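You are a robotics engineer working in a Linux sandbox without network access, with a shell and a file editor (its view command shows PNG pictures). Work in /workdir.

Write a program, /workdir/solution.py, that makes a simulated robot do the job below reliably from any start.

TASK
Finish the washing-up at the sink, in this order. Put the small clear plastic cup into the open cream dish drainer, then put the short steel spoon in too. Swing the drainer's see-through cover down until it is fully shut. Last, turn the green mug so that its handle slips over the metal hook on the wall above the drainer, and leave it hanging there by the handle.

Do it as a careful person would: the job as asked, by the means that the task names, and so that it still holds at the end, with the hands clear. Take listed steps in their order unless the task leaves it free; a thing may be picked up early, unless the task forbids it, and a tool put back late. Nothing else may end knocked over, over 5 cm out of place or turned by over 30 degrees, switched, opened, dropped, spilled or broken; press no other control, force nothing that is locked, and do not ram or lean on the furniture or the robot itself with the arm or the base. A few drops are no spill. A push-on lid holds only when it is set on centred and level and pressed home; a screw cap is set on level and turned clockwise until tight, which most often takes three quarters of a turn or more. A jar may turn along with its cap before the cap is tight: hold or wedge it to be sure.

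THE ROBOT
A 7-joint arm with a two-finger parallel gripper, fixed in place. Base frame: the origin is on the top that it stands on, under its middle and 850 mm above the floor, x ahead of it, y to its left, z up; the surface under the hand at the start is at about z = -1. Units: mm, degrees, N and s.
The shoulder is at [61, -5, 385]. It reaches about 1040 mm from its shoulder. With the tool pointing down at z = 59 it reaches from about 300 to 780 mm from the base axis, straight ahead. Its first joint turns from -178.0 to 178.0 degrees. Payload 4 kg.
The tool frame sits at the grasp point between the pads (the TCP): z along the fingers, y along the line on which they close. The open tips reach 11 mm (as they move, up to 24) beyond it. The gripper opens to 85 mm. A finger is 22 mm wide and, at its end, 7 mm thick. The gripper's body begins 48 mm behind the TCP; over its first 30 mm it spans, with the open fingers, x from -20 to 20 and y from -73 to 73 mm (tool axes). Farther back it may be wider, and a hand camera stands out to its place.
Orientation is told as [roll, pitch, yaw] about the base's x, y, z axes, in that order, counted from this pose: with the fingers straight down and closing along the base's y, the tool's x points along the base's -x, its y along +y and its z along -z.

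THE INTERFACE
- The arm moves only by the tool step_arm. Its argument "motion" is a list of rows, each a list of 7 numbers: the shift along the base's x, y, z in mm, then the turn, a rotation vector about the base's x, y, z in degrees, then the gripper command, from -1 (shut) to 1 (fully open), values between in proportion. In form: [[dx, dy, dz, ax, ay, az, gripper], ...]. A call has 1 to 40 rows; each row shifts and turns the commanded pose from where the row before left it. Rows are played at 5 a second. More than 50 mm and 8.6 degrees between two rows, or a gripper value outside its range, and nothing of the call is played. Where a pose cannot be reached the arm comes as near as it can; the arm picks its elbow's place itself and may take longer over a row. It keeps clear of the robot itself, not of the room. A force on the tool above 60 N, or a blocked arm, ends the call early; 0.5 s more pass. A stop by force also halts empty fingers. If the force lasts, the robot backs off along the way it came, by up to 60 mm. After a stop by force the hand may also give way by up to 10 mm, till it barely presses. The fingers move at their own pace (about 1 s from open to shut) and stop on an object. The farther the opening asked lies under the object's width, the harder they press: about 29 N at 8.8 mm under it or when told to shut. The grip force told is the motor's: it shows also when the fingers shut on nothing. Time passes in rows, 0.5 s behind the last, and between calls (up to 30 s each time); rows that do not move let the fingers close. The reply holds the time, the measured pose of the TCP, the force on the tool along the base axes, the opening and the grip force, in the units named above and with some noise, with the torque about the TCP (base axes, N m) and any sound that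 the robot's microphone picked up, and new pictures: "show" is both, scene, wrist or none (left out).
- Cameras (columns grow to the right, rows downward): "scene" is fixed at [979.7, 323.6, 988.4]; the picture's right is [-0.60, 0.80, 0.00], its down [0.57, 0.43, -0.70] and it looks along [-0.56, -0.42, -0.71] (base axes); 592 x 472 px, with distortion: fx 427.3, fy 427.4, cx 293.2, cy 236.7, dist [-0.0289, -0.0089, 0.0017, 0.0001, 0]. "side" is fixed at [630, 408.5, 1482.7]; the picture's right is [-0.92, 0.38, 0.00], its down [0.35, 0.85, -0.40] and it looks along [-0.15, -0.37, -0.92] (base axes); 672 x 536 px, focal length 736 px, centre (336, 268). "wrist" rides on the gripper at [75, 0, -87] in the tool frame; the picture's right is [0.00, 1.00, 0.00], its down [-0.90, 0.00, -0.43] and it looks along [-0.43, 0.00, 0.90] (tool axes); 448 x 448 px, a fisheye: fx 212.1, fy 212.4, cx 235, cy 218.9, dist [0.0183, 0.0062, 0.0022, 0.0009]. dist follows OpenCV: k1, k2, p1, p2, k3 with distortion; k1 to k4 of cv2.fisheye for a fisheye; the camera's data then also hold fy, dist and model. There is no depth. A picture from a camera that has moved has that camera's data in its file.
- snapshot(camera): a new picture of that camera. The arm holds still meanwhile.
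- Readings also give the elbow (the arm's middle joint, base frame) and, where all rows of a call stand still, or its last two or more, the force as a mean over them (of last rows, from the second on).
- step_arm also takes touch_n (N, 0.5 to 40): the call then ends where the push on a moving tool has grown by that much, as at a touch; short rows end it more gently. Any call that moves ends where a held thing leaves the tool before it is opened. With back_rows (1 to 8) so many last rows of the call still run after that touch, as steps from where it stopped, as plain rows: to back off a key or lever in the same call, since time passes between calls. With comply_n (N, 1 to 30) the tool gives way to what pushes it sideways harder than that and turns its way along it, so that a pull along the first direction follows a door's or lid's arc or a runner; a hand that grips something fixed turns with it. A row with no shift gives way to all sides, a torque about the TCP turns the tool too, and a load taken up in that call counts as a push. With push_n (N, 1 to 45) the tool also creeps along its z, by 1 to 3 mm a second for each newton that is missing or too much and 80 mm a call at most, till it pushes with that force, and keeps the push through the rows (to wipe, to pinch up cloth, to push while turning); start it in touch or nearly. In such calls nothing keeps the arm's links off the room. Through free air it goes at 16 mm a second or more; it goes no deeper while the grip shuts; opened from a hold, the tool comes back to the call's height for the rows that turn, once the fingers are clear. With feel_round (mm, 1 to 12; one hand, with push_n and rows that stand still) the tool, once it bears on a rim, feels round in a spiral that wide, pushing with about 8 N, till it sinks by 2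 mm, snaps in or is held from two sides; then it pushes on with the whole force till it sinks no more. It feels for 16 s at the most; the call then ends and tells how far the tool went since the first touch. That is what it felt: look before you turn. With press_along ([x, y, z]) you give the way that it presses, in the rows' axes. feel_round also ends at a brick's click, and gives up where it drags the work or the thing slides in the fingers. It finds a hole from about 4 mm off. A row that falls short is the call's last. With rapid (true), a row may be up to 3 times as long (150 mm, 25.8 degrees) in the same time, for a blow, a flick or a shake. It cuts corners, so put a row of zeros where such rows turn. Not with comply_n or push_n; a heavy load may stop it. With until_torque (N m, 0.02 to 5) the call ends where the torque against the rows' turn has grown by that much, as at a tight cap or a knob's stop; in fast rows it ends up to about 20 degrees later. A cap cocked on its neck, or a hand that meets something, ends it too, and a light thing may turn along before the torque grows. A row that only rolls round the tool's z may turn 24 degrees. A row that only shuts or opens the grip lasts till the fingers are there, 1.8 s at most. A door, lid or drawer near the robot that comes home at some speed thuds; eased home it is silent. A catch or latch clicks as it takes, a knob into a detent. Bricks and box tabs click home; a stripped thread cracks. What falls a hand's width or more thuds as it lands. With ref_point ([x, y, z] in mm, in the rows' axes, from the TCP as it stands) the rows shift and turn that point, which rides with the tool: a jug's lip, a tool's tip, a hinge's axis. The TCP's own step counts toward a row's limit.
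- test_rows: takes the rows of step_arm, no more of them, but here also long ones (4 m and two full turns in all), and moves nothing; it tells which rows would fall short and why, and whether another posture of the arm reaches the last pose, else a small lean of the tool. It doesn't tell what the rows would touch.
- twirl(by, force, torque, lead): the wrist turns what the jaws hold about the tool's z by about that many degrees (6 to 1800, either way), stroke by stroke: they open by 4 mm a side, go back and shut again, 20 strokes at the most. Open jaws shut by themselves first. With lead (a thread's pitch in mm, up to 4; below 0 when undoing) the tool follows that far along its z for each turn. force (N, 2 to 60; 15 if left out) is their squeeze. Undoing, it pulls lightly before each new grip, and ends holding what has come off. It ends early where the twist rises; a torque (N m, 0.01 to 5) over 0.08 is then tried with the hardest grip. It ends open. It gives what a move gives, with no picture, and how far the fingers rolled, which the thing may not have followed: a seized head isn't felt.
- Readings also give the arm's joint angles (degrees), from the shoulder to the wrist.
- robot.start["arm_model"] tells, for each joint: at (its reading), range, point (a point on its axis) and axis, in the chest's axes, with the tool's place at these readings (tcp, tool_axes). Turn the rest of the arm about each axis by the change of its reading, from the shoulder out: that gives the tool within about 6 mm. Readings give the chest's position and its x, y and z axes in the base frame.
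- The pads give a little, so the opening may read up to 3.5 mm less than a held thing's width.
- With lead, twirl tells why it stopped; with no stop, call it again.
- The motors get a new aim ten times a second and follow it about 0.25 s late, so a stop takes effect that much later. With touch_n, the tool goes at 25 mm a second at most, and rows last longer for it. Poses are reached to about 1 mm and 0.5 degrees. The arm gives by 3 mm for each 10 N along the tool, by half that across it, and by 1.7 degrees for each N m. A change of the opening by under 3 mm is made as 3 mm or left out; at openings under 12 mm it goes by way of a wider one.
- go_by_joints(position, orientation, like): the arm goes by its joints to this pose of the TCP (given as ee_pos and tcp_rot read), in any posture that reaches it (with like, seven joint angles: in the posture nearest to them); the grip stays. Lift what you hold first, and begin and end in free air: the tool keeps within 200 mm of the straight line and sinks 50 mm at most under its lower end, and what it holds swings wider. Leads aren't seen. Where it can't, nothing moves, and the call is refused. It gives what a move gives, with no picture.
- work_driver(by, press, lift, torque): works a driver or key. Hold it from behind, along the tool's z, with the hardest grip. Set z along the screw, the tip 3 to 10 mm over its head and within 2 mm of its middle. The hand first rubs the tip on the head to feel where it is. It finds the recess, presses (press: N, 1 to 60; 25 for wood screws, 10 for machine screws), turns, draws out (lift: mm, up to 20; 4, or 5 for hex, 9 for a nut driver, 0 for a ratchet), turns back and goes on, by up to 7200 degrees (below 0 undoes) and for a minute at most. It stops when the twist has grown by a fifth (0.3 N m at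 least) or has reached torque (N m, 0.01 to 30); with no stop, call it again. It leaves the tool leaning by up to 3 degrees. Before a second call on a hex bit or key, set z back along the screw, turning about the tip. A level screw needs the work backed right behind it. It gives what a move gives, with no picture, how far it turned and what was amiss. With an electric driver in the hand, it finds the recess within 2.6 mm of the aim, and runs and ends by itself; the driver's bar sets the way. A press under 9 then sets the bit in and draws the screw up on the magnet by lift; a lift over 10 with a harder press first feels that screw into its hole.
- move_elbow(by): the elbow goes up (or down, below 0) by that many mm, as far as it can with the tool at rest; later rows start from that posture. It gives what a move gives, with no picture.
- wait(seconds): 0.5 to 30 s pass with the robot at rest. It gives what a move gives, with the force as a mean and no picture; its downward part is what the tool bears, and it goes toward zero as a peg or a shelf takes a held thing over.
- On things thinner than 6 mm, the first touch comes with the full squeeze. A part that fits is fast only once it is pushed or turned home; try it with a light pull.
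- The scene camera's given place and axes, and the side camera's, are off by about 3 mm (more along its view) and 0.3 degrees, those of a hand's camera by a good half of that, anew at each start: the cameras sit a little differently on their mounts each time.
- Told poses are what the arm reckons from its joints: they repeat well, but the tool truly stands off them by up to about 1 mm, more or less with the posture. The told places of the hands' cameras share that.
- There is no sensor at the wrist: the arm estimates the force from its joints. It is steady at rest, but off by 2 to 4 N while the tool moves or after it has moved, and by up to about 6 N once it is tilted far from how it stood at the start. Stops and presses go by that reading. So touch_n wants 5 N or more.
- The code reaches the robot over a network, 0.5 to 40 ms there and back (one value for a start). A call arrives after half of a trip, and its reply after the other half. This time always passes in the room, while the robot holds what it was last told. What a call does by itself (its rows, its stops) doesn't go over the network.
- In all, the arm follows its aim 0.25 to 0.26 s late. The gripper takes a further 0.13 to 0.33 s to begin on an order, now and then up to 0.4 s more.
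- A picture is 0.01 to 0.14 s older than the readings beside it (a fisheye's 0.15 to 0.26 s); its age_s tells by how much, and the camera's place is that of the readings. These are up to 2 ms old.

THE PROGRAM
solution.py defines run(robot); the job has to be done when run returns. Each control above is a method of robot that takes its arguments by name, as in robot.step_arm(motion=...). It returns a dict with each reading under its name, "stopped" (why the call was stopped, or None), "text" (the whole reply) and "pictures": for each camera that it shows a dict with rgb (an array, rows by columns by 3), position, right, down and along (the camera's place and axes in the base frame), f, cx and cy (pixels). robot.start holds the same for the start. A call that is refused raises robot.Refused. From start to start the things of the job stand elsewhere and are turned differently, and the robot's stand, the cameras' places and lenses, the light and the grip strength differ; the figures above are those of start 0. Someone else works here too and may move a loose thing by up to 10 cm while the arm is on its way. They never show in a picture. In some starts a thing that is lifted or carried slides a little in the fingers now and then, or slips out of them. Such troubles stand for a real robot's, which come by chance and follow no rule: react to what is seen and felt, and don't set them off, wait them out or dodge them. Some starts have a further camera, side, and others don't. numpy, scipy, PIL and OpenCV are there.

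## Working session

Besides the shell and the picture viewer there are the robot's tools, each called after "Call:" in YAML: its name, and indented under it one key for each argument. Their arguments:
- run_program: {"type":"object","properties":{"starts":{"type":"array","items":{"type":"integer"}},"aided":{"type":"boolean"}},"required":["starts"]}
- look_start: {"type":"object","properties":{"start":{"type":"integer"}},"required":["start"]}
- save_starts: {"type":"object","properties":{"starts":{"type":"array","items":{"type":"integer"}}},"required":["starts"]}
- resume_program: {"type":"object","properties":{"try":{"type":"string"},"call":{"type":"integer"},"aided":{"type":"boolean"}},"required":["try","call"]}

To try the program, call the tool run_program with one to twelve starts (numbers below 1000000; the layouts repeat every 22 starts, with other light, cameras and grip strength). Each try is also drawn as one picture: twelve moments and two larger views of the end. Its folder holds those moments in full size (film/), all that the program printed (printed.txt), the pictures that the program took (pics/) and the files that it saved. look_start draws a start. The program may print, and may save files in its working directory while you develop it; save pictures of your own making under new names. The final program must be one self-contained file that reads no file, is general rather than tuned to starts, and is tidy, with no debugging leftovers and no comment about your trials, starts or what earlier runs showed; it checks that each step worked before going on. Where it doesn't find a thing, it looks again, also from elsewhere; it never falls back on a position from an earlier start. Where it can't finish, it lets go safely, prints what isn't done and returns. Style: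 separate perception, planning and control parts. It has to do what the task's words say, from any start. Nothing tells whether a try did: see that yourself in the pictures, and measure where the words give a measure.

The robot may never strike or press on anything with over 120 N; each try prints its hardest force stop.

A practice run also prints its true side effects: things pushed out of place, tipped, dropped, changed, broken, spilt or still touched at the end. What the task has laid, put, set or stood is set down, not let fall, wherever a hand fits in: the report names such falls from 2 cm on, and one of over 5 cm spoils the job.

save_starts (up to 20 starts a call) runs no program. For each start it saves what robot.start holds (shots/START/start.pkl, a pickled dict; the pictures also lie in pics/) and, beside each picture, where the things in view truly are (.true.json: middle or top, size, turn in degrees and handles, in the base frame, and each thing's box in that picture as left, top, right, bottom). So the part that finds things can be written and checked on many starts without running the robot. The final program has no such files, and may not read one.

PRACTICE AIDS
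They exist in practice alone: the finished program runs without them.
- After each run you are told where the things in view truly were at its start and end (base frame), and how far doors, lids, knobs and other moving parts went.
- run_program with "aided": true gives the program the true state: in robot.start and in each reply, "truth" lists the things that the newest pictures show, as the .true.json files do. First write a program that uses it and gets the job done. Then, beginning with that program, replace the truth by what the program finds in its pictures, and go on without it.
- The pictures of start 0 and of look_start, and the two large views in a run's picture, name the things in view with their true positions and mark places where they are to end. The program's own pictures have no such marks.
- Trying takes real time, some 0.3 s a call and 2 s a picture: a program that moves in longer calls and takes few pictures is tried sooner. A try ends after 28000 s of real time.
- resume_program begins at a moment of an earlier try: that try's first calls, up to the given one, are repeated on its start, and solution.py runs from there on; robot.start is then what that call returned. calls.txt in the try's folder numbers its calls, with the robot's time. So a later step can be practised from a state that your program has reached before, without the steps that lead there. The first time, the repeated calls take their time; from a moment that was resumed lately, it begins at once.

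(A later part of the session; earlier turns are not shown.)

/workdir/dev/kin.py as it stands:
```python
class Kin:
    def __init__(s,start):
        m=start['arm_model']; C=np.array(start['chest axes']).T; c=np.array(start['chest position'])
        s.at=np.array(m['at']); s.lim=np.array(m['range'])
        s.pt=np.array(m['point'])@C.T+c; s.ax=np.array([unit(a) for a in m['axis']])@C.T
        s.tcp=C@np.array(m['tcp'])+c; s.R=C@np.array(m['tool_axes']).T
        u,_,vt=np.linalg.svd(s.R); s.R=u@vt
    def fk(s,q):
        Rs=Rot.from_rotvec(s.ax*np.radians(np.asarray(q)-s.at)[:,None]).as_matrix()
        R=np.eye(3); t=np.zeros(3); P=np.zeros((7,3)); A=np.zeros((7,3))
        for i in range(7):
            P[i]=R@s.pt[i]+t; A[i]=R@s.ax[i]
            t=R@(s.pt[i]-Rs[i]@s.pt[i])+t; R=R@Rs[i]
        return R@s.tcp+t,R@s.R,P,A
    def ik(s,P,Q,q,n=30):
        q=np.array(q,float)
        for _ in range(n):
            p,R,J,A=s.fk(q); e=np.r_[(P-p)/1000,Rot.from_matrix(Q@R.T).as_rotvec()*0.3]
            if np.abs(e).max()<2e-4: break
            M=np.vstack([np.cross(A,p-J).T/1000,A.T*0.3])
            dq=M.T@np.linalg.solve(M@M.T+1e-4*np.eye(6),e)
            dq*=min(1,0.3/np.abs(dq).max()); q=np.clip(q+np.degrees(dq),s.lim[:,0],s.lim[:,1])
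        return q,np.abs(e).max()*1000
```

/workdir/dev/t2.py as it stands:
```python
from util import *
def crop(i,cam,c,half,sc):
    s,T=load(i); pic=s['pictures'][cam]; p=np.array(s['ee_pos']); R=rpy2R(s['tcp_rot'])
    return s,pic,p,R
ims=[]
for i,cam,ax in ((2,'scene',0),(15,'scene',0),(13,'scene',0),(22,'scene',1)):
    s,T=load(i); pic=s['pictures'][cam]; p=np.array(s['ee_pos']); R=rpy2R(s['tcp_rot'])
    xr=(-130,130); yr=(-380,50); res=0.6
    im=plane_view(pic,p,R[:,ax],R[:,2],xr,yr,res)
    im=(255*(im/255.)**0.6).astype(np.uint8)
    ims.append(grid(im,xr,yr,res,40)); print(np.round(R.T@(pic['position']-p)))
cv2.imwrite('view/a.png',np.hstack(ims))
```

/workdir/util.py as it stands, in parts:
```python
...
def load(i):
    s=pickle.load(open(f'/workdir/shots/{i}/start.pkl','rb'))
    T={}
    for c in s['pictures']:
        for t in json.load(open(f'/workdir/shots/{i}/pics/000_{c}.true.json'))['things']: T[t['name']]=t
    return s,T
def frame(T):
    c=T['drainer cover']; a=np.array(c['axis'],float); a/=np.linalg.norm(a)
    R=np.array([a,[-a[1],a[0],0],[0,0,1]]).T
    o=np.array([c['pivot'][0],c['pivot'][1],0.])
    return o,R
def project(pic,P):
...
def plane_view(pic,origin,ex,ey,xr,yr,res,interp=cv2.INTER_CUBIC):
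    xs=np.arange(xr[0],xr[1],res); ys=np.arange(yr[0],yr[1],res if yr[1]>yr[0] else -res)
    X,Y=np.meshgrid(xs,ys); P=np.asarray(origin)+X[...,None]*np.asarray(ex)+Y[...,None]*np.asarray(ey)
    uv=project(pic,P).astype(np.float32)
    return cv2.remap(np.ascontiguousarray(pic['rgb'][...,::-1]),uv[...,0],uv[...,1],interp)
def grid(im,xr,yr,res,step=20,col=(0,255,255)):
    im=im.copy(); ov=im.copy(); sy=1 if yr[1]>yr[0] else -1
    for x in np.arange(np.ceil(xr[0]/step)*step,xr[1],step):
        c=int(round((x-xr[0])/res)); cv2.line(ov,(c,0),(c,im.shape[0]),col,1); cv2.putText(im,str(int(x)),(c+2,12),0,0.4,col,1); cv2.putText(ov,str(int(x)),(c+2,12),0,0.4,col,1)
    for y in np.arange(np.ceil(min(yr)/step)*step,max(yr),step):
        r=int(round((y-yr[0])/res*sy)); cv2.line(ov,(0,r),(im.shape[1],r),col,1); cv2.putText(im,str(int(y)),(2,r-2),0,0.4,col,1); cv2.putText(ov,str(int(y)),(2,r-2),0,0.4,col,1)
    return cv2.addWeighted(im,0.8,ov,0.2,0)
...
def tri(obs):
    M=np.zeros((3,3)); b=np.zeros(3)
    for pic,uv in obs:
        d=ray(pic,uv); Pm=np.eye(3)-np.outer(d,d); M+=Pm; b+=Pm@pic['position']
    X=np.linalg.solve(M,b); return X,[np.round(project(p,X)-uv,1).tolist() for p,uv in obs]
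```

View /workdir/view/a.png

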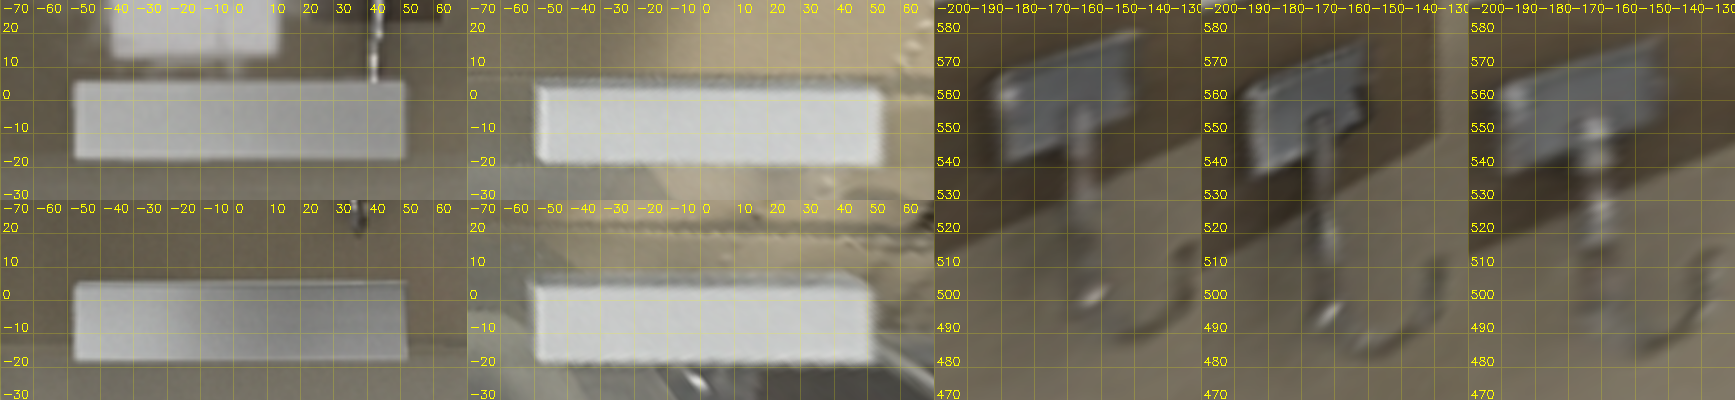

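```bash
cd /workdir && echo $PYTHONPATH; cat > x.sh <<'E'
#!/bin/bash
# concatenate the given files and run them
cd /workdir; f=$(mktemp /workdir/.run_XXXX.py); cat "$@" > $f; python3 $f; rm -f $f
E
chmod +x x.sh; ./x.sh dev/base.py dev/kin.py dev/t2.py
```

```text
[-276.  783. -430.]
[-187. 1140. -641.]
[-332.  947. -847.]
[-784.   20. -454.]
```

View /workdir/view/a.png

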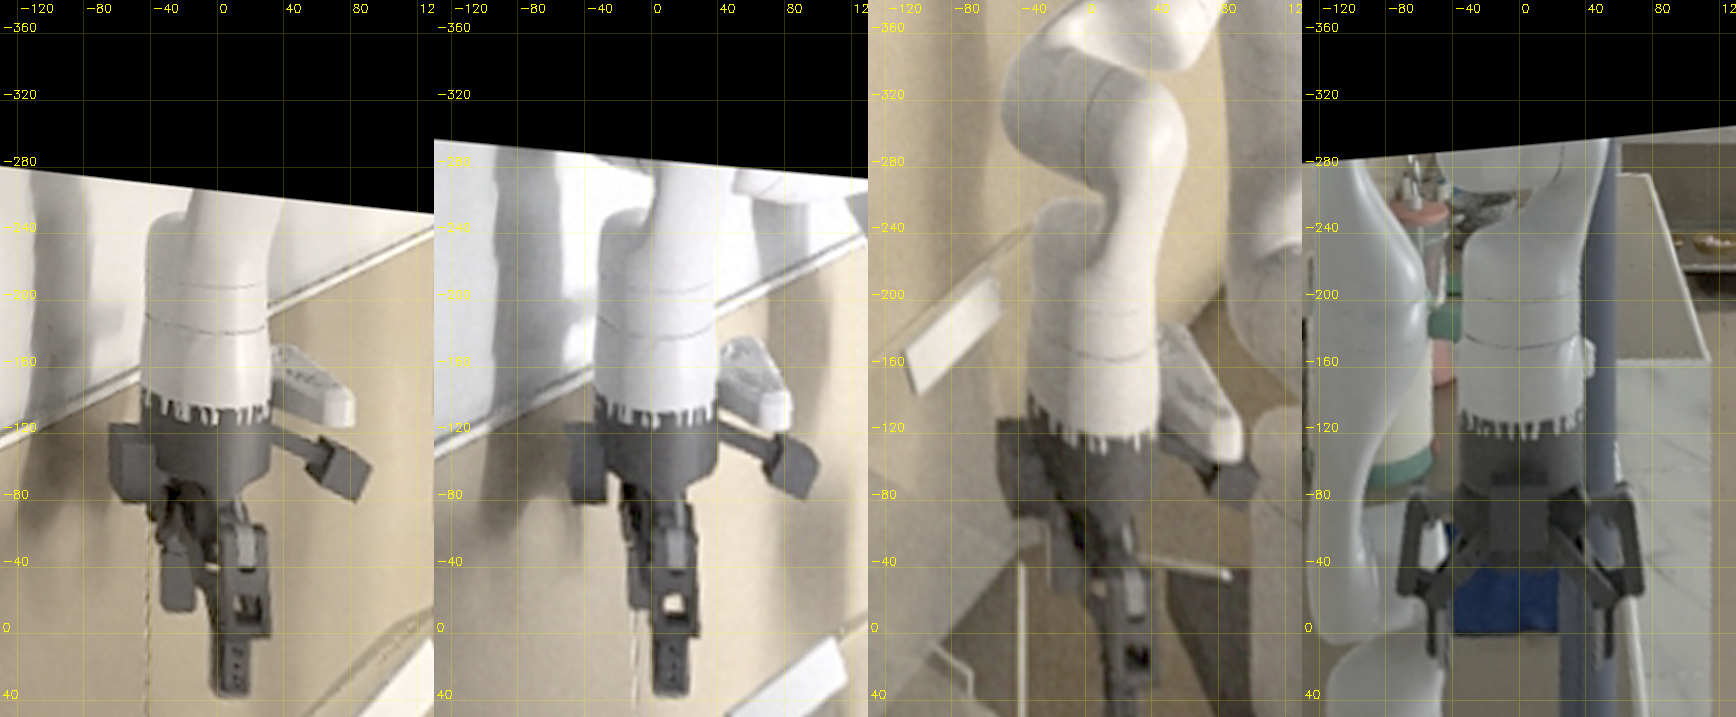

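```bash
cd /workdir && cat > dev/t2.py <<'E'
from util import *
ims=[]
for i in (0,4,7):
    s,T=load(i); pic=s['pictures']['side']
    xr=(-250,250); yr=(350,-200); res=1.25
    im=plane_view(pic,np.array([0,0,100.]),[1,0,0],[0,1,0],xr,yr,res)
    im=(255*(im/255.)**0.6).astype(np.uint8)
    ims.append(grid(im,xr,yr,res,50))
top=np.hstack(ims); ims=[]
for i in (0,4,7):
    s,T=load(i); pic=s['pictures']['scene']
    im=plane_view(pic,np.array([0,0,100.]),[1,0,0],[0,1,0],xr,yr,res)
    im=(255*(im/255.)**0.6).astype(np.uint8)
    ims.append(grid(im,xr,yr,res,50))
left=np.vstack([top,np.hstack(ims)]); ims=[]
for i in (4,22):
    s,T=load(i); pic=s['pictures']['scene']; o,D=frame(T)
    xr=(-200,150); yr=(330,-20); res=350/440
    im=plane_view(pic,o+D@[440,0,0],D[:,1],D[:,2],xr,yr,res)[:440,:440]
    im=(255*(im/255.)**0.6).astype(np.uint8)
    ims.append(grid(im,xr,yr,res,50))
cv2.imwrite('view/a.png',np.hstack([left,np.vstack(ims)]))
E
./x.sh dev/base.py dev/kin.py dev/t2.py
```

```text
(no output)
```

View /workdir/view/a.png

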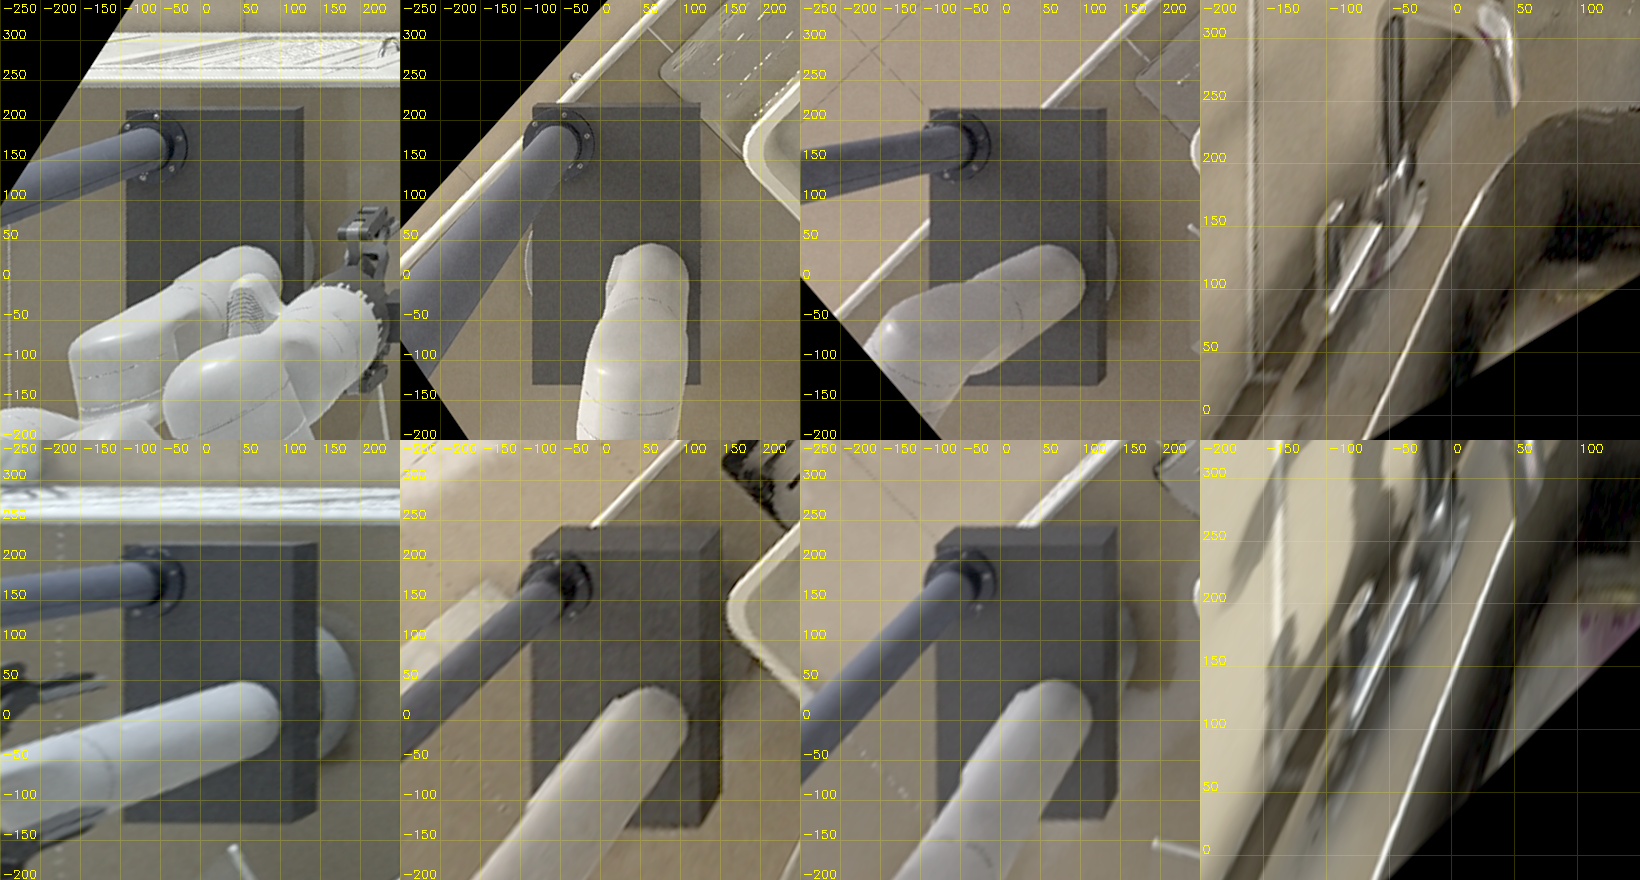

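```bash
cd /workdir && cat > dev/t2.py <<'E'
from util import *
s,T=load(4); o,D=frame(T); sc,sd=s['pictures']['scene'],s['pictures']['side']
for a,b in (((125,358),(123.6,205)),((185,408),(99,272)),((146.7,428),(164,247)),((173,387),(99,240))):
    X,e=tri([(sc,a),(sd,b)]); print(np.round(D.T@(X-o)),e)
# tub rim by edge fitting over many views
from scipy.ndimage import map_coordinates, gaussian_filter
from scipy.optimize import minimize
def rrect(hu,v0,v1,r,n=160):
    hv=(v1-v0)/2; cv=(v0+v1)/2; P=[];N=[]
    for k,(su,sv) in enumerate(((1,1),(-1,1),(-1,-1),(1,-1))):
        for a in np.radians(90*k+np.linspace(0,90,7)):
            nn=np.array([np.cos(a),np.sin(a)]); P.append(np.array([su*(hu-r),cv+sv*(hv-r)])+r*nn); N.append(nn)
    for t in np.linspace(-.9,.9,18):
        P+= [[t*(hu-r),v1],[t*(hu-r),v0],[hu,cv+t*(hv-r)],[-hu,cv+t*(hv-r)]]; N+=[[0,1],[0,-1],[1,0],[-1,0]]
    return np.array(P),np.array(N)
V=[]
for i in range(28):
    s,T=load(i); o,D=frame(T)
    for c in ('scene','side'):
        pic=s['pictures'][c]; V.append((pic,np.log(gaussian_filter(pic['rgb'].astype(float).mean(2),0.6)+8),o,D))
def samp(v,P,z):
    pic,g,o,D=v; uv=project(pic,o+np.c_[P,np.full(len(P),z)]@D.T); return map_coordinates(g,[uv[:,1],uv[:,0]],order=1,mode='nearest')
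def sc(x):
    z,hu,v0,v1,r,w=x; Po,No=rrect(hu,v0,v1,r); Pi,Ni=rrect(hu-w,v0+w,v1-w,r-w); t=0
    for v in V:
        t+=np.tanh(3*(samp(v,Po-2*No,z)-samp(v,Po+2*No,z))).mean()+np.tanh(3*(samp(v,Pi+2*Ni,z)-samp(v,Pi-2*Ni,z))).mean()
    return -t/len(V)
r=minimize(sc,[133,188,-155,220,50,15],method='Powell',options=dict(xtol=0.05,ftol=1e-4)); print(np.round(r.x,1),r.fun)
z=r.x[0]
xr=(-260,260); yr=(300,-220); res=0.65; acc=0
for v in V:
    acc=acc+plane_view(v[0],v[2]+[0,0,z],v[3][:,0],v[3][:,1],xr,yr,res).astype(float)
a=grid((acc/len(V)*1.5).clip(0,255).astype(np.uint8),xr,yr,res,40); acc=0
xr=(-260,520); yr=(500,-280); res=0.975
for v in V:
    acc=acc+plane_view(v[0],v[2]+[0,0,3],v[3][:,0],v[3][:,1],xr,yr,res).astype(float)
b=grid((acc/len(V)*1.8).clip(0,255).astype(np.uint8),xr,yr,res,40)
cv2.imwrite('view/a.png',np.hstack([a[:800],b[:800]]))
E
./x.sh dev/base.py dev/kin.py dev/t2.py
```

```text
[387. -96. 251.] [[2.2, 1.0], [-0.4, -2.1]]
[421.  32. 213.] [[0.9, 0.4], [-0.1, -0.9]]
[ 380. -116.   15.] [[0.6, 0.3], [-0.1, -0.6]]
[412.  -1. 253.] [[-6.3, -3.2], [0.2, 6.3]]
[ 125.5  200.1 -148.9  227.5   48.1   21.9] -0.538890201703253
```

View /workdir/view/a.png

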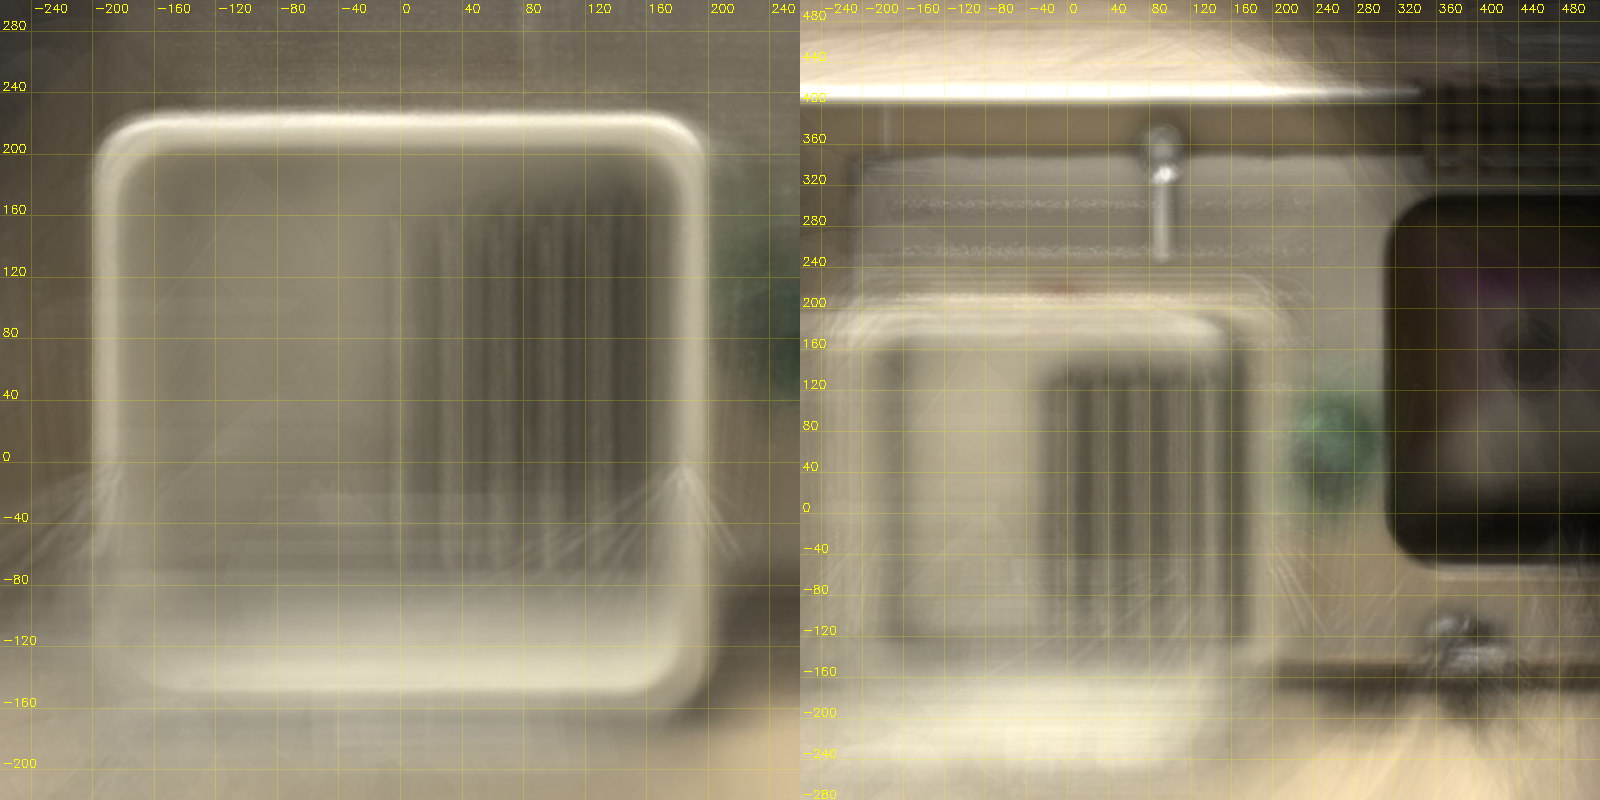

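```bash
mkdir -p /workdir/src && cd /workdir && cat > src/0_common.py <<'E'
"""Washing-up at the sink: cup and spoon into the drainer, cover shut, mug onto its hook.

Lengths are in mm, angles in degrees, forces in N. Poses are 4x4 matrices in the base frame.
The drainer's own frame lies on the counter under the middle of the cover's hinge:
x along the hinge (towards the ribs), y out of the drainer's front, z up.
"""
import cv2
import numpy as np
from scipy import ndimage, optimize
from scipy.spatial.transform import Rotation

# ======================================================================================
# Geometry
# ======================================================================================

X, Y, Z = np.eye(3)


class Trouble(Exception):
    """A step did not work out."""


def unit(v):
    v = np.asarray(v, float)
    return v / np.linalg.norm(v, axis=-1, keepdims=True)


def heading(angle):
    """Level unit vector(s) at this angle from x."""
    a = np.radians(angle)
    return np.stack([np.cos(a), np.sin(a), np.zeros_like(a)], -1)


def bearing(v):
    return np.degrees(np.arctan2(v[1], v[0]))


def wrap(angle):
    return (angle + 180) % 360 - 180


def shift(*offset):
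    pose = np.eye(4)
    pose[:3, 3] = np.hstack(offset)
    return pose


def turn(axis, angle, about=(0, 0, 0)):
    pose = np.eye(4)
    pose[:3, :3] = Rotation.from_rotvec(unit(axis) * angle, degrees=True).as_matrix()
    pose[:3, 3] = about - pose[:3, :3] @ about
    return pose


def frame(origin, z, x):
    """The pose at origin with this z axis and its x axis as near to x as can be."""
    z = unit(z)
    x = unit(x - z * np.dot(x, z))
    pose = shift(origin)
    pose[:3, :3] = np.column_stack([x, np.cross(z, x), z])
    return pose


def standing(x, y, z, yaw):
    return shift(x, y, z) @ turn(Z, yaw)


def invert(pose):
    return np.linalg.inv(pose)


def apply(pose, points):
    return np.asarray(points, float) @ pose[:3, :3].T + pose[:3, 3]


def difference(a, b):
    """Shift and rotation vector that take pose a to pose b."""
    return b[:3, 3] - a[:3, 3], Rotation.from_matrix(b[:3, :3] @ a[:3, :3].T).as_rotvec(degrees=True)


def distance(a, b):
    """How far two poses are apart, in mm and in degrees."""
    move, spin = difference(a, b)
    return np.linalg.norm(move), np.linalg.norm(spin)


def subdivide(poses, step, angle):
    """The poses after the first, with so many more between them that no gap exceeds step or angle."""
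    result = []
    for a, b in zip(poses, poses[1:]):
        move, spin = difference(a, b)
        count = max(1, int(np.ceil(max(np.linalg.norm(move) / step, np.linalg.norm(spin) / angle))))
        for part in np.arange(1, count + 1) / count:
            pose = shift(a[:3, 3] + part * move)
            pose[:3, :3] = Rotation.from_rotvec(part * spin, degrees=True).as_matrix() @ a[:3, :3]
            result.append(pose)
    return result


E
cat > src/1_shapes.py <<'E'
# ======================================================================================
# Shapes of the things and of the hand
# ======================================================================================

COUNTER_Z = 3.0
TUB_RIM_Z, TUB_FLOOR_Z = 127.0, 18.0
TUB_RIM = (200.0, -162.0, 222.0, 52.0)          # half width, back, front, corner radius
TUB_RIM_WIDTH = 17.0
HINGE = np.array([0.0, 0.0, 279.0])
COVER_OPEN = 112.0
COVER_PROFILE = [(0, 279), (120, 274), (175, 246), (208, 195), (212, 130)]      # (y, z) when shut
TAB = np.array([0.0, 222.0, 133.0])             # middle of the cover's white tab when shut
TAB_SIZE = (100.0, 24.0, 5.0)

CUP_HEIGHT, CUP_TOP_R, CUP_FOOT_R = 81.0, 37.0, 24.0
MUG_HEIGHT, MUG_R = 78.0, 39.0

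FINGER_REACH = 24.0                             # the shut fingers' tips beyond the TCP
FULL_OPENING = 85.0
CAMERA_IN_TOOL = frame((75, 0, -87), (-0.43, 0, 0.903), X)


def cover_pose(angle):
    """The motion, in the drainer's frame, that opens the shut cover by this angle."""
    return turn(X, angle, HINGE)


E
cat > src/3_planning.py <<'E'
# ======================================================================================
# Planning
# ======================================================================================

class ArmModel:
    """Kinematics of the arm for whole batches of joint angles, and its outline as balls."""

    # (from joint, to joint, part of the way, radius) and (joint, offset along its axis, radius)
    LINK_BALLS = [(1, 3, .2, 58), (1, 3, .35, 50), (1, 3, .5, 48), (1, 3, .65, 50), (1, 3, .82, 58),
                  (3, 5, .2, 56), (3, 5, .35, 46), (3, 5, .5, 41), (3, 5, .65, 40), (3, 5, .82, 48),
                  (5, 6, .3, 48), (5, 6, .55, 40), (5, 6, .8, 40)]
    JOINT_BALLS = [(3, -28, 54), (3, 28, 54), (5, -22, 44), (5, 22, 44)]

    def __init__(self, start):
        model = start["arm_model"]
        chest = shift(start["chest position"])
        chest[:3, :3] = np.transpose(start["chest axes"])
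        self.at = np.array(model["at"])
        self.low, self.high = np.transpose(model["range"])
        self.points = apply(chest, model["point"])
        self.axes = unit(np.array(model["axis"]) @ chest[:3, :3].T)
        x, _, z = np.array(model["tool_axes"])
        self.home = chest @ frame(model["tcp"], z, x)

    def forward(self, joints):
        """Tool poses, joint points and joint axes for joints of shape (n, 7)."""
        count = len(joints)
        spins = np.radians(joints - self.at)[..., None] * self.axes
        turns = Rotation.from_rotvec(spins.reshape(-1, 3)).as_matrix().reshape(count, 7, 3, 3)
        motion = np.tile(np.eye(4), (count, 1, 1))
        points, axes = np.empty((2, count, 7, 3))
        for i in range(7):
            points[:, i] = motion[:, :3, :3] @ self.points[i] + motion[:, :3, 3]
            axes[:, i] = motion[:, :3, :3] @ self.axes[i]
            motion[:, :3, :3] = motion[:, :3, :3] @ turns[:, i]
            motion[:, :3, 3] = points[:, i] - motion[:, :3, :3] @ self.points[i]
        return motion @ self.home, points, axes

    def solve(self, joints, goal, rounds):
        """Least-motion steps towards the goal, as the robot takes them; gives joints and misses."""
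        for done in range(rounds + 1):
            tools, points, axes = self.forward(joints)
            spin = Rotation.from_matrix(goal[:3, :3] @ tools[:, :3, :3].transpose(0, 2, 1)).as_rotvec()
            error = np.hstack([(goal[:3, 3] - tools[:, :3, 3]) / 1000, 0.3 * spin])
            miss = 1000 * np.abs(error).max(1)
            if done == rounds or miss.max() < 0.2:
                return joints, miss
            effect = np.concatenate([np.cross(axes, tools[:, None, :3, 3] - points) / 1000, 0.3 * axes], 2)
            damped = effect.transpose(0, 2, 1) @ effect + 1e-4 * np.eye(6)
            step = (effect @ np.linalg.solve(damped, error[..., None]))[..., 0]
            step *= np.minimum(1, 0.5 / (np.abs(step).max(1, keepdims=True) + 1e-9))
            joints = np.clip(joints + np.degrees(step), self.low, self.high)

    def track(self, joints, poses):
        """Joint paths (n, poses, 7) that follow the poses from these joints, and their worst misses."""
        path, worst = [], np.zeros(len(joints))
        for pose in poses:
            joints, miss = self.solve(joints, pose, 3)
            path.append(joints)
            worst = np.maximum(worst, miss)
        return np.stack(path, 1), worst

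    def slack(self, joints):
        """Degrees left to the nearest joint limit; a stretched elbow counts as one."""
        low = self.low + 10 * (np.arange(7) == 3)
        return np.minimum(joints - low, self.high - joints).min(-1)

    def balls(self, joints, hand):
        """Centres (n, balls, 3) and radii of the arm's balls, followed by those of the hand."""
        tools, points, axes = self.forward(joints)
        centres = [points[:, a] + part * (points[:, b] - points[:, a]) for a, b, part, _ in self.LINK_BALLS]
        centres += [points[:, joint] + offset * axes[:, joint] for joint, offset, _ in self.JOINT_BALLS]
        carried = hand[:, :3] @ tools[:, :3, :3].transpose(0, 2, 1) + tools[:, None, :3, 3]
        radii = [ball[-1] for ball in self.LINK_BALLS + self.JOINT_BALLS]
        return np.concatenate([np.stack(centres, 1), carried], 1), np.r_[radii, hand[:, 3]]


def hand_balls(opening, fingers=True, load=()):
    """The hand as balls (x, y, z, radius) in the tool frame, with those of what it carries."""
    balls = [(0, 0, -135, 40), (0, 0, -105, 40), (-40, 0, -100, 25), (82, 0, -98, 21), (55, 0, -115, 14),
             (58, 0, -155, 22), (0, 0, -66, 22)]
    for side in (-1, 1):
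        balls += [(58, 30 * side, -155, 22), (0, (42 + opening / 9) * side, -70, 22),
                  (0, (opening / 2 + 13) * side, -34 - (FULL_OPENING - opening) / 12, 20)]
        if fingers:
            tip = FINGER_REACH - 13 * (opening / FULL_OPENING) ** 2
            balls += [(0, (opening / 2 + 3) * side, tip - depth, 11) for depth in (8, 28)]
    return np.array(balls + list(load), float)


def box(pose, low, high):
    """A box as (pose of its middle, half sizes)."""
    low, high = np.array(low, float), np.array(high, float)
    return pose @ shift((low + high) / 2), (high - low) / 2


def panels(pose, profile, half_width):
    """Thin boxes along a (y, z) profile that is drawn out along x."""
    boxes = []
    for a, b in zip(profile, profile[1:]):
        run = np.array([0.0, b[0] - a[0], b[1] - a[1]])
        boxes.append(box(pose @ frame((0, *a), run, X), (-half_width, -3, 0), (half_width, 3, np.linalg.norm(run))))
    return boxes


def drainer_boxes(drainer, cover_angle):
    """The tub with its ribs and fixed hood, and the cover unless its angle is None."""
    half, back, front, _ = TUB_RIM
    boxes = [box(drainer, (-half + 20, back + 20, 0), (half - 20, front - 20, TUB_FLOOR_Z)),
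             box(drainer, (-5, -100, 0), (140, 155, 55))]
    boxes += panels(drainer, [(front - 35, 0), (front - 20, TUB_RIM_Z)], half - 25)
    boxes += [box(drainer, (-half + 15, front - 18, TUB_RIM_Z - 14), (half - 15, front + 2, TUB_RIM_Z + 2)),
              box(drainer, (-half, back, 0), (half, back + 35, 210))]
    boxes += panels(drainer, [(back + 10, 200), (-100, 270), (0, 279)], 190)
    for side in (np.eye(4), np.diag([-1.0, 1, 1, 1])):
        boxes += [box(drainer @ side, (half - 32, back, 0), (half - 16, front - 25, TUB_RIM_Z)),
                  box(drainer @ side, (half - 18, back, TUB_RIM_Z - 14), (half + 2, front - 15, TUB_RIM_Z + 2)),
                  box(drainer @ side, (182, back + 10, TUB_RIM_Z), (191, 3, 275))]
        if cover_angle is not None:
            cover = drainer @ cover_pose(cover_angle) @ side
            boxes += [box(cover, (182, 0, 128), (192, 150, 270)), box(cover, (182, 150, 128), (192, 210, 215))]
    if cover_angle is not None:
        cover = drainer @ cover_pose(cover_angle)
        boxes += panels(cover, COVER_PROFILE, 192)
        boxes.append(box(cover, TAB - np.divide(TAB_SIZE, 2), TAB + np.divide(TAB_SIZE, 2)))
    return boxes


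def kitchen_boxes(wall):
    """Counter, wall, hook and tap around a frame that lies on the counter under the hook's foot."""
    return [box(np.eye(4), (-2000, -2000, -100), (2000, 2000, COUNTER_Z)),
            box(wall, (-2000, -200, 0), (2000, 0, 2000)),
            box(wall, (-4, 0, 482), (4, 46, 520)),
            box(wall, (285, 20, 0), (345, 110, 262)),
            box(wall, (305, 80, 200), (365, 232, 268))]


def stand_boxes():
    """The robot's own plate, first link and camera mast."""
    base = np.eye(4)
    return [box(base, (-95, -132, 0), (122, 215, 102)), box(base, (15, -45, 0), (105, 45, 300)),
            box(base, (-80, 145, 0), (-30, 195, 1000))]


class Space:
    """Boxes that the robot has to keep clear of."""

    def __init__(self, boxes):
        self.inverse = np.array([invert(pose) for pose, _ in boxes], np.float32)
        self.half = np.array([half for _, half in boxes], np.float32)

    def gaps(self, centres, radii):
        """Distance from each ball to the nearest box."""
        flat = np.ascontiguousarray(centres.reshape(-1, 3).T, np.float32)
        nearest = np.full(flat.shape[1], np.inf, np.float32)
        for inverse, half in zip(self.inverse, self.half):
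            outside = np.abs(inverse[:3, :3] @ flat + inverse[:3, 3:]) - half[:, None]
            np.maximum(outside, 0, out=outside)
            np.minimum(nearest, np.einsum("ij,ij->j", outside, outside), out=nearest)
        return np.sqrt(nearest).reshape(centres.shape[:-1]) - radii


class Planner:
    """Picks postures for stretches of tool motion, and finds joint paths between postures."""

    TRAVEL_WEIGHTS = np.array([1.0, 1.0, 0.7, 0.7, 0.45, 0.45, 0.25])
    TRAVEL_GAP = 35.0

    def __init__(self, model):
        self.model = model
        self.random = np.random.default_rng(0)

    def gaps(self, joints, space, hand):
        """Clearance of the arm and of the hand, for joints of any leading shape."""
        centres, radii = self.model.balls(joints.reshape(-1, 7), hand)
        gaps = space.gaps(centres, radii)
        shape = joints.shape[:-1]
        return gaps[:, :-len(hand)].min(1).reshape(shape), gaps[:, -len(hand):].min(1).reshape(shape)

    def travel(self, a, b):
        return np.linalg.norm((a - b) * self.TRAVEL_WEIGHTS, axis=-1)

    def postures(self, pose, joints, count=120):
        """A spread of joint angles that put the tool at this pose."""
        seeds = self.random.uniform(self.model.low, self.model.high, (count, 7)) * [.6, .6, .7, .8, .9, .8, .9]
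        seeds[:count // 4] = joints + self.random.normal(0, 25, (count // 4, 7))
        seeds[0] = joints
        found, miss = self.model.solve(np.clip(seeds, self.model.low, self.model.high), pose, 30)
        return found[miss < 0.5]

    def rate(self, starts, poses, space, hand):
        """How well the tool can follow the poses from each of these postures; below 0 it cannot."""
        paths, miss = self.model.track(starts, subdivide(poses[:1] + poses, 25, 6))
        arm_gap, hand_gap = (gap.min(1) for gap in self.gaps(paths, space, hand))
        slack = self.model.slack(paths).min(1)
        jump = np.abs(np.diff(paths, axis=1, prepend=paths[:, :1])).max((1, 2))
        score = (100 + np.minimum(arm_gap, 30) + 0.5 * np.minimum(arm_gap, 60) + 2 * np.minimum(hand_gap, 20)
                 + 2 * np.minimum(slack, 15) - np.maximum(jump - 12, 0))
        fault = np.minimum.reduce([arm_gap - 5, hand_gap, slack - 2, 1.5 - miss, 30 - jump])
        return np.where(fault < 0, fault, score)

    def choose(self, options, joints, space, hand):
        """The best of the options (poses, penalty), and the posture to begin it in."""
        best = (0, None, None)
        for index in np.argsort([penalty for _, penalty in options], kind="stable"):
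            poses, penalty = options[index]
            if best[0] > 230 - penalty:
                break
            centres = np.array([apply(pose, hand[:, :3]) for pose in poses])
            if space.gaps(centres, hand[:, 3]).min() < 0:
                continue
            starts = self.postures(poses[0], joints)
            if len(starts):
                rating = self.rate(starts, poses, space, hand)
                score = np.where(rating < 0, -1, rating - penalty - 0.06 * self.travel(starts, joints))
                if score.max() > best[0]:
                    best = (score.max(), index, starts[score.argmax()])
        if best[1] is None:
            raise Trouble("no clear way for the arm was found")
        return best[1], best[2]

    def route(self, start, goal, space, hand):
        """Joint waypoints from start to goal that keep clear (two trees grown until they meet)."""
        ends = np.array([start, goal])
        end_gaps = np.minimum(*self.gaps(ends, space, hand))

        def free_part(a, b):
            """How much of each straight piece from a to b is clear."""
            count = int(np.clip(self.travel(a, b).max() / 1.5, 4, 90))
            parts = np.arange(1, count + 1) / count
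            joints = a[:, None] + parts[:, None] * (b - a)[:, None]
            near_ends = end_gaps - 2 + 0.8 * self.travel(joints[..., None, :], ends)
            clear = np.minimum(*self.gaps(joints, space, hand)) >= np.minimum(self.TRAVEL_GAP, near_ends.min(-1))
            return np.cumprod(clear, 1).sum(1) / count

        if free_part(ends[:1], ends[1:])[0] == 1:
            return [start, goal]
        return self.shorten(self.connect(ends, free_part), free_part)

    def connect(self, ends, free_part):
        trees = [[[end]] for end in ends]
        for _ in range(60):
            for tree, end in zip(trees, ends):
                tips = np.array([branch[-1] for branch in tree])
                spread = self.random.uniform(3, 35, (40, 1)) / self.TRAVEL_WEIGHTS ** 0.5
                aims = tips[self.random.integers(len(tips), size=40)] + spread * self.random.normal(size=(40, 7))
                aims = np.clip(aims, self.model.low + 4, self.model.high - 4)
                nearest = self.travel(aims[:, None], tips).argmin(1)
                for index, aim, part in zip(nearest, aims, free_part(tips[nearest], aims)):
                    if part > 0.3:
                        tree.append(tree[index] + [tips[index] + part * (aim - tips[index])])
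            first, second = (self.random.integers(len(tree), size=40) for tree in trees)
            second[:15] = 0
            a, b = (np.array([tree[i][-1] for i in picks]) for tree, picks in zip(trees, (first, second)))
            joined = [trees[0][i] + trees[1][k][::-1] for i, k, part in zip(first, second, free_part(a, b)) if part == 1]
            if joined:
                return min(joined, key=self.length)
        raise Trouble("no clear path for the arm was found")

    def length(self, path):
        return self.travel(np.array(path[1:]), np.array(path[:-1])).sum() + 8 * len(path)

    def shorten(self, path, free_part):
        """Drops waypoints and draws the others in, as long as the path stays clear."""
        for _ in range(4):
            index = 1
            while index < len(path) - 1:
                before, here, after = path[index - 1:index + 2]
                if free_part(before[None], after[None])[0] == 1:
                    del path[index]
                    continue
                line = before + self.random.uniform(0, 1, (16, 1)) * (after - before)
                tries = here + self.random.uniform(0, 1, (16, 7)) * self.random.uniform(0.2, 1, (16, 1)) * (line - here)
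                befores, afters = np.tile(before, (16, 1)), np.tile(after, (16, 1))
                clear = np.minimum(free_part(befores, tries), free_part(tries, afters)) == 1
                path[index] = min([here, *tries[clear]], key=lambda via: self.length([before, via, after]))
                index += 1
        return path


E
cat > dev/common_test.py <<'E'
import time,pickle,json
import util
def truthD(T):
    o,D=util.frame(T); M=shift(o); M[:3,:3]=D; return M
def room(D,ang,extra=()):
    return Space(drainer_boxes(D,ang)+kitchen_boxes(D@shift(72,-183,0))+stand_boxes()+list(extra))
np.set_printoptions(precision=1,suppress=True,linewidth=200)
E
cat > dev/t3.py <<'E'
s,T=util.load(0); D=truthD(T); M=ArmModel(s); P=Planner(M); sp=room(D,112)
for q in ([87.5, -44.0, 12.7, 129.1, 75.5, 98.2, -74.2],[5.6, 59.4, 27.1, 57.6, -30.8, 55.4, 22.7],[10.6, 57.5, 27.6, 64.7, -32.4, 47.9, 20.9]):
    print(P.gaps(np.array([q]),sp,hand_balls(85)))
for i in range(22):
    s,T=util.load(i); D=truthD(T); M=ArmModel(s); P=Planner(M); sp=room(D,112); h=hand_balls(85)
    q0=np.array(s['joint angles']); t=time.time()
    pose=D@frame((60,290,330),-Z,X)
    k,q=P.choose([([pose],0)],q0,sp,h); t1=time.time()
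    r=P.route(q0,q,sp,h)
    print(i,np.array(P.gaps(q0[None],sp,h)).ravel(),q,len(r),round(P.length(r)),round(P.length([q0,q])),round(t1-t,2),round(time.time()-t1,2))
E
./x.sh src/0_common.py src/1_shapes.py src/3_planning.py dev/common_test.py dev/t3.py
```

```text
(array([0.]), array([53.3]))
(array([-22.3]), array([32.]))
(array([-5.9]), array([31.3]))
0 [ 93.3 142.7] [ 13.5  28.6  -1.1  82.9   0.6  68.5 -14.7] 2 70 70 0.02 0.0
1 [ 7.1 12.1] [ 26.3  34.5 -54.3  88.6  29.   71.9 -39.9] 3 117 94 0.02 0.09
2 [32.8 19.6] [ 15.3  37.6 -64.   90.4  34.7  74.2 -39.4] 3 117 91 0.02 0.08
3 [104.5 168.8] [-26.2  42.2 -64.5  83.7  38.3  78.1 -40.2] 2 77 77 0.02 0.0
4 [22.3 25.8] [ 31.9  30.7 -43.   88.8  21.9  69.2 -33.8] 3 117 86 0.02 0.07
5 [ 92.1 121.3] [ 70.7  26.1   8.4  87.1  -4.   67.1 -16.6] 2 59 59 0.02 0.0
6 [ 91.7 117.4] [ 68.   32.2   8.2  76.8  -4.6  71.3 -14.6] 2 64 64 0.02 0.0
7 [43.7 11.4] [ 19.5  43.8 -63.5  80.2  39.   79.6 -38.1] 3 111 92 0.02 0.09
8 [17.2 21.2] [ 28.1  33.  -50.3  88.7  26.3  70.8 -37.6] 3 114 88 0.02 0.07
9 [19.2 25.2] [ 26.3  34.5 -54.2  88.6  28.9  71.9 -39.9] 3 119 95 0.02 0.08
10 [15.7 21.2] [ 26.2  34.5 -54.3  88.7  29.   71.9 -39.9] 3 118 94 0.02 0.08
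11 [ 9.1 14. ] [ 40.4  38.8 -42.5  75.5  25.9  75.5 -37.9] 3 109 92 0.02 0.07
12 [32.6 20.5] [ 15.3  37.5 -63.9  90.5  34.6  74.1 -39.4] 3 117 91 0.02 0.08
13 [ 0.4 25.5] [ 46.1  29.5 -30.   86.   15.3  68.6 -33.5] 2 75 75 0.02 0.0
14 [ 92.1 120.2] [ 70.   26.1   7.3  87.1  -3.5  67.1 -17. ] 2 60 60 0.02 0.0
15 [32.7 19.8] [ 76.2  25.   33.9  92.7 -14.8  66.8   6. ] 3 133 124 0.02 0.09
16 [ 6.9 12.7] [ 26.3  34.5 -54.2  88.6  28.9  71.8 -39.9] 3 117 95 0.02 0.09
17 [41.3 19.3] [ 47.   23.5  -8.8  91.6   3.8  65.2 -11.6] 3 106 75 0.02 0.07
18 [14.4 20.2] [ 26.3  34.5 -54.2  88.6  28.9  71.8 -39.9] 3 118 94 0.02 0.08
19 [41.1 19.3] [ 47.   23.5  -8.8  91.6   3.9  65.2 -11.6] 3 106 75 0.02 0.07
20 [11.1 16.6] [ 26.2  34.5 -54.3  88.6  29.   71.9 -39.9] 3 121 94 0.02 0.08
21 [13.7 19.8] [ 28.3  41.8 -56.4  78.3  34.6  77.9 -39.9] 3 117 95 0.02 0.09
```

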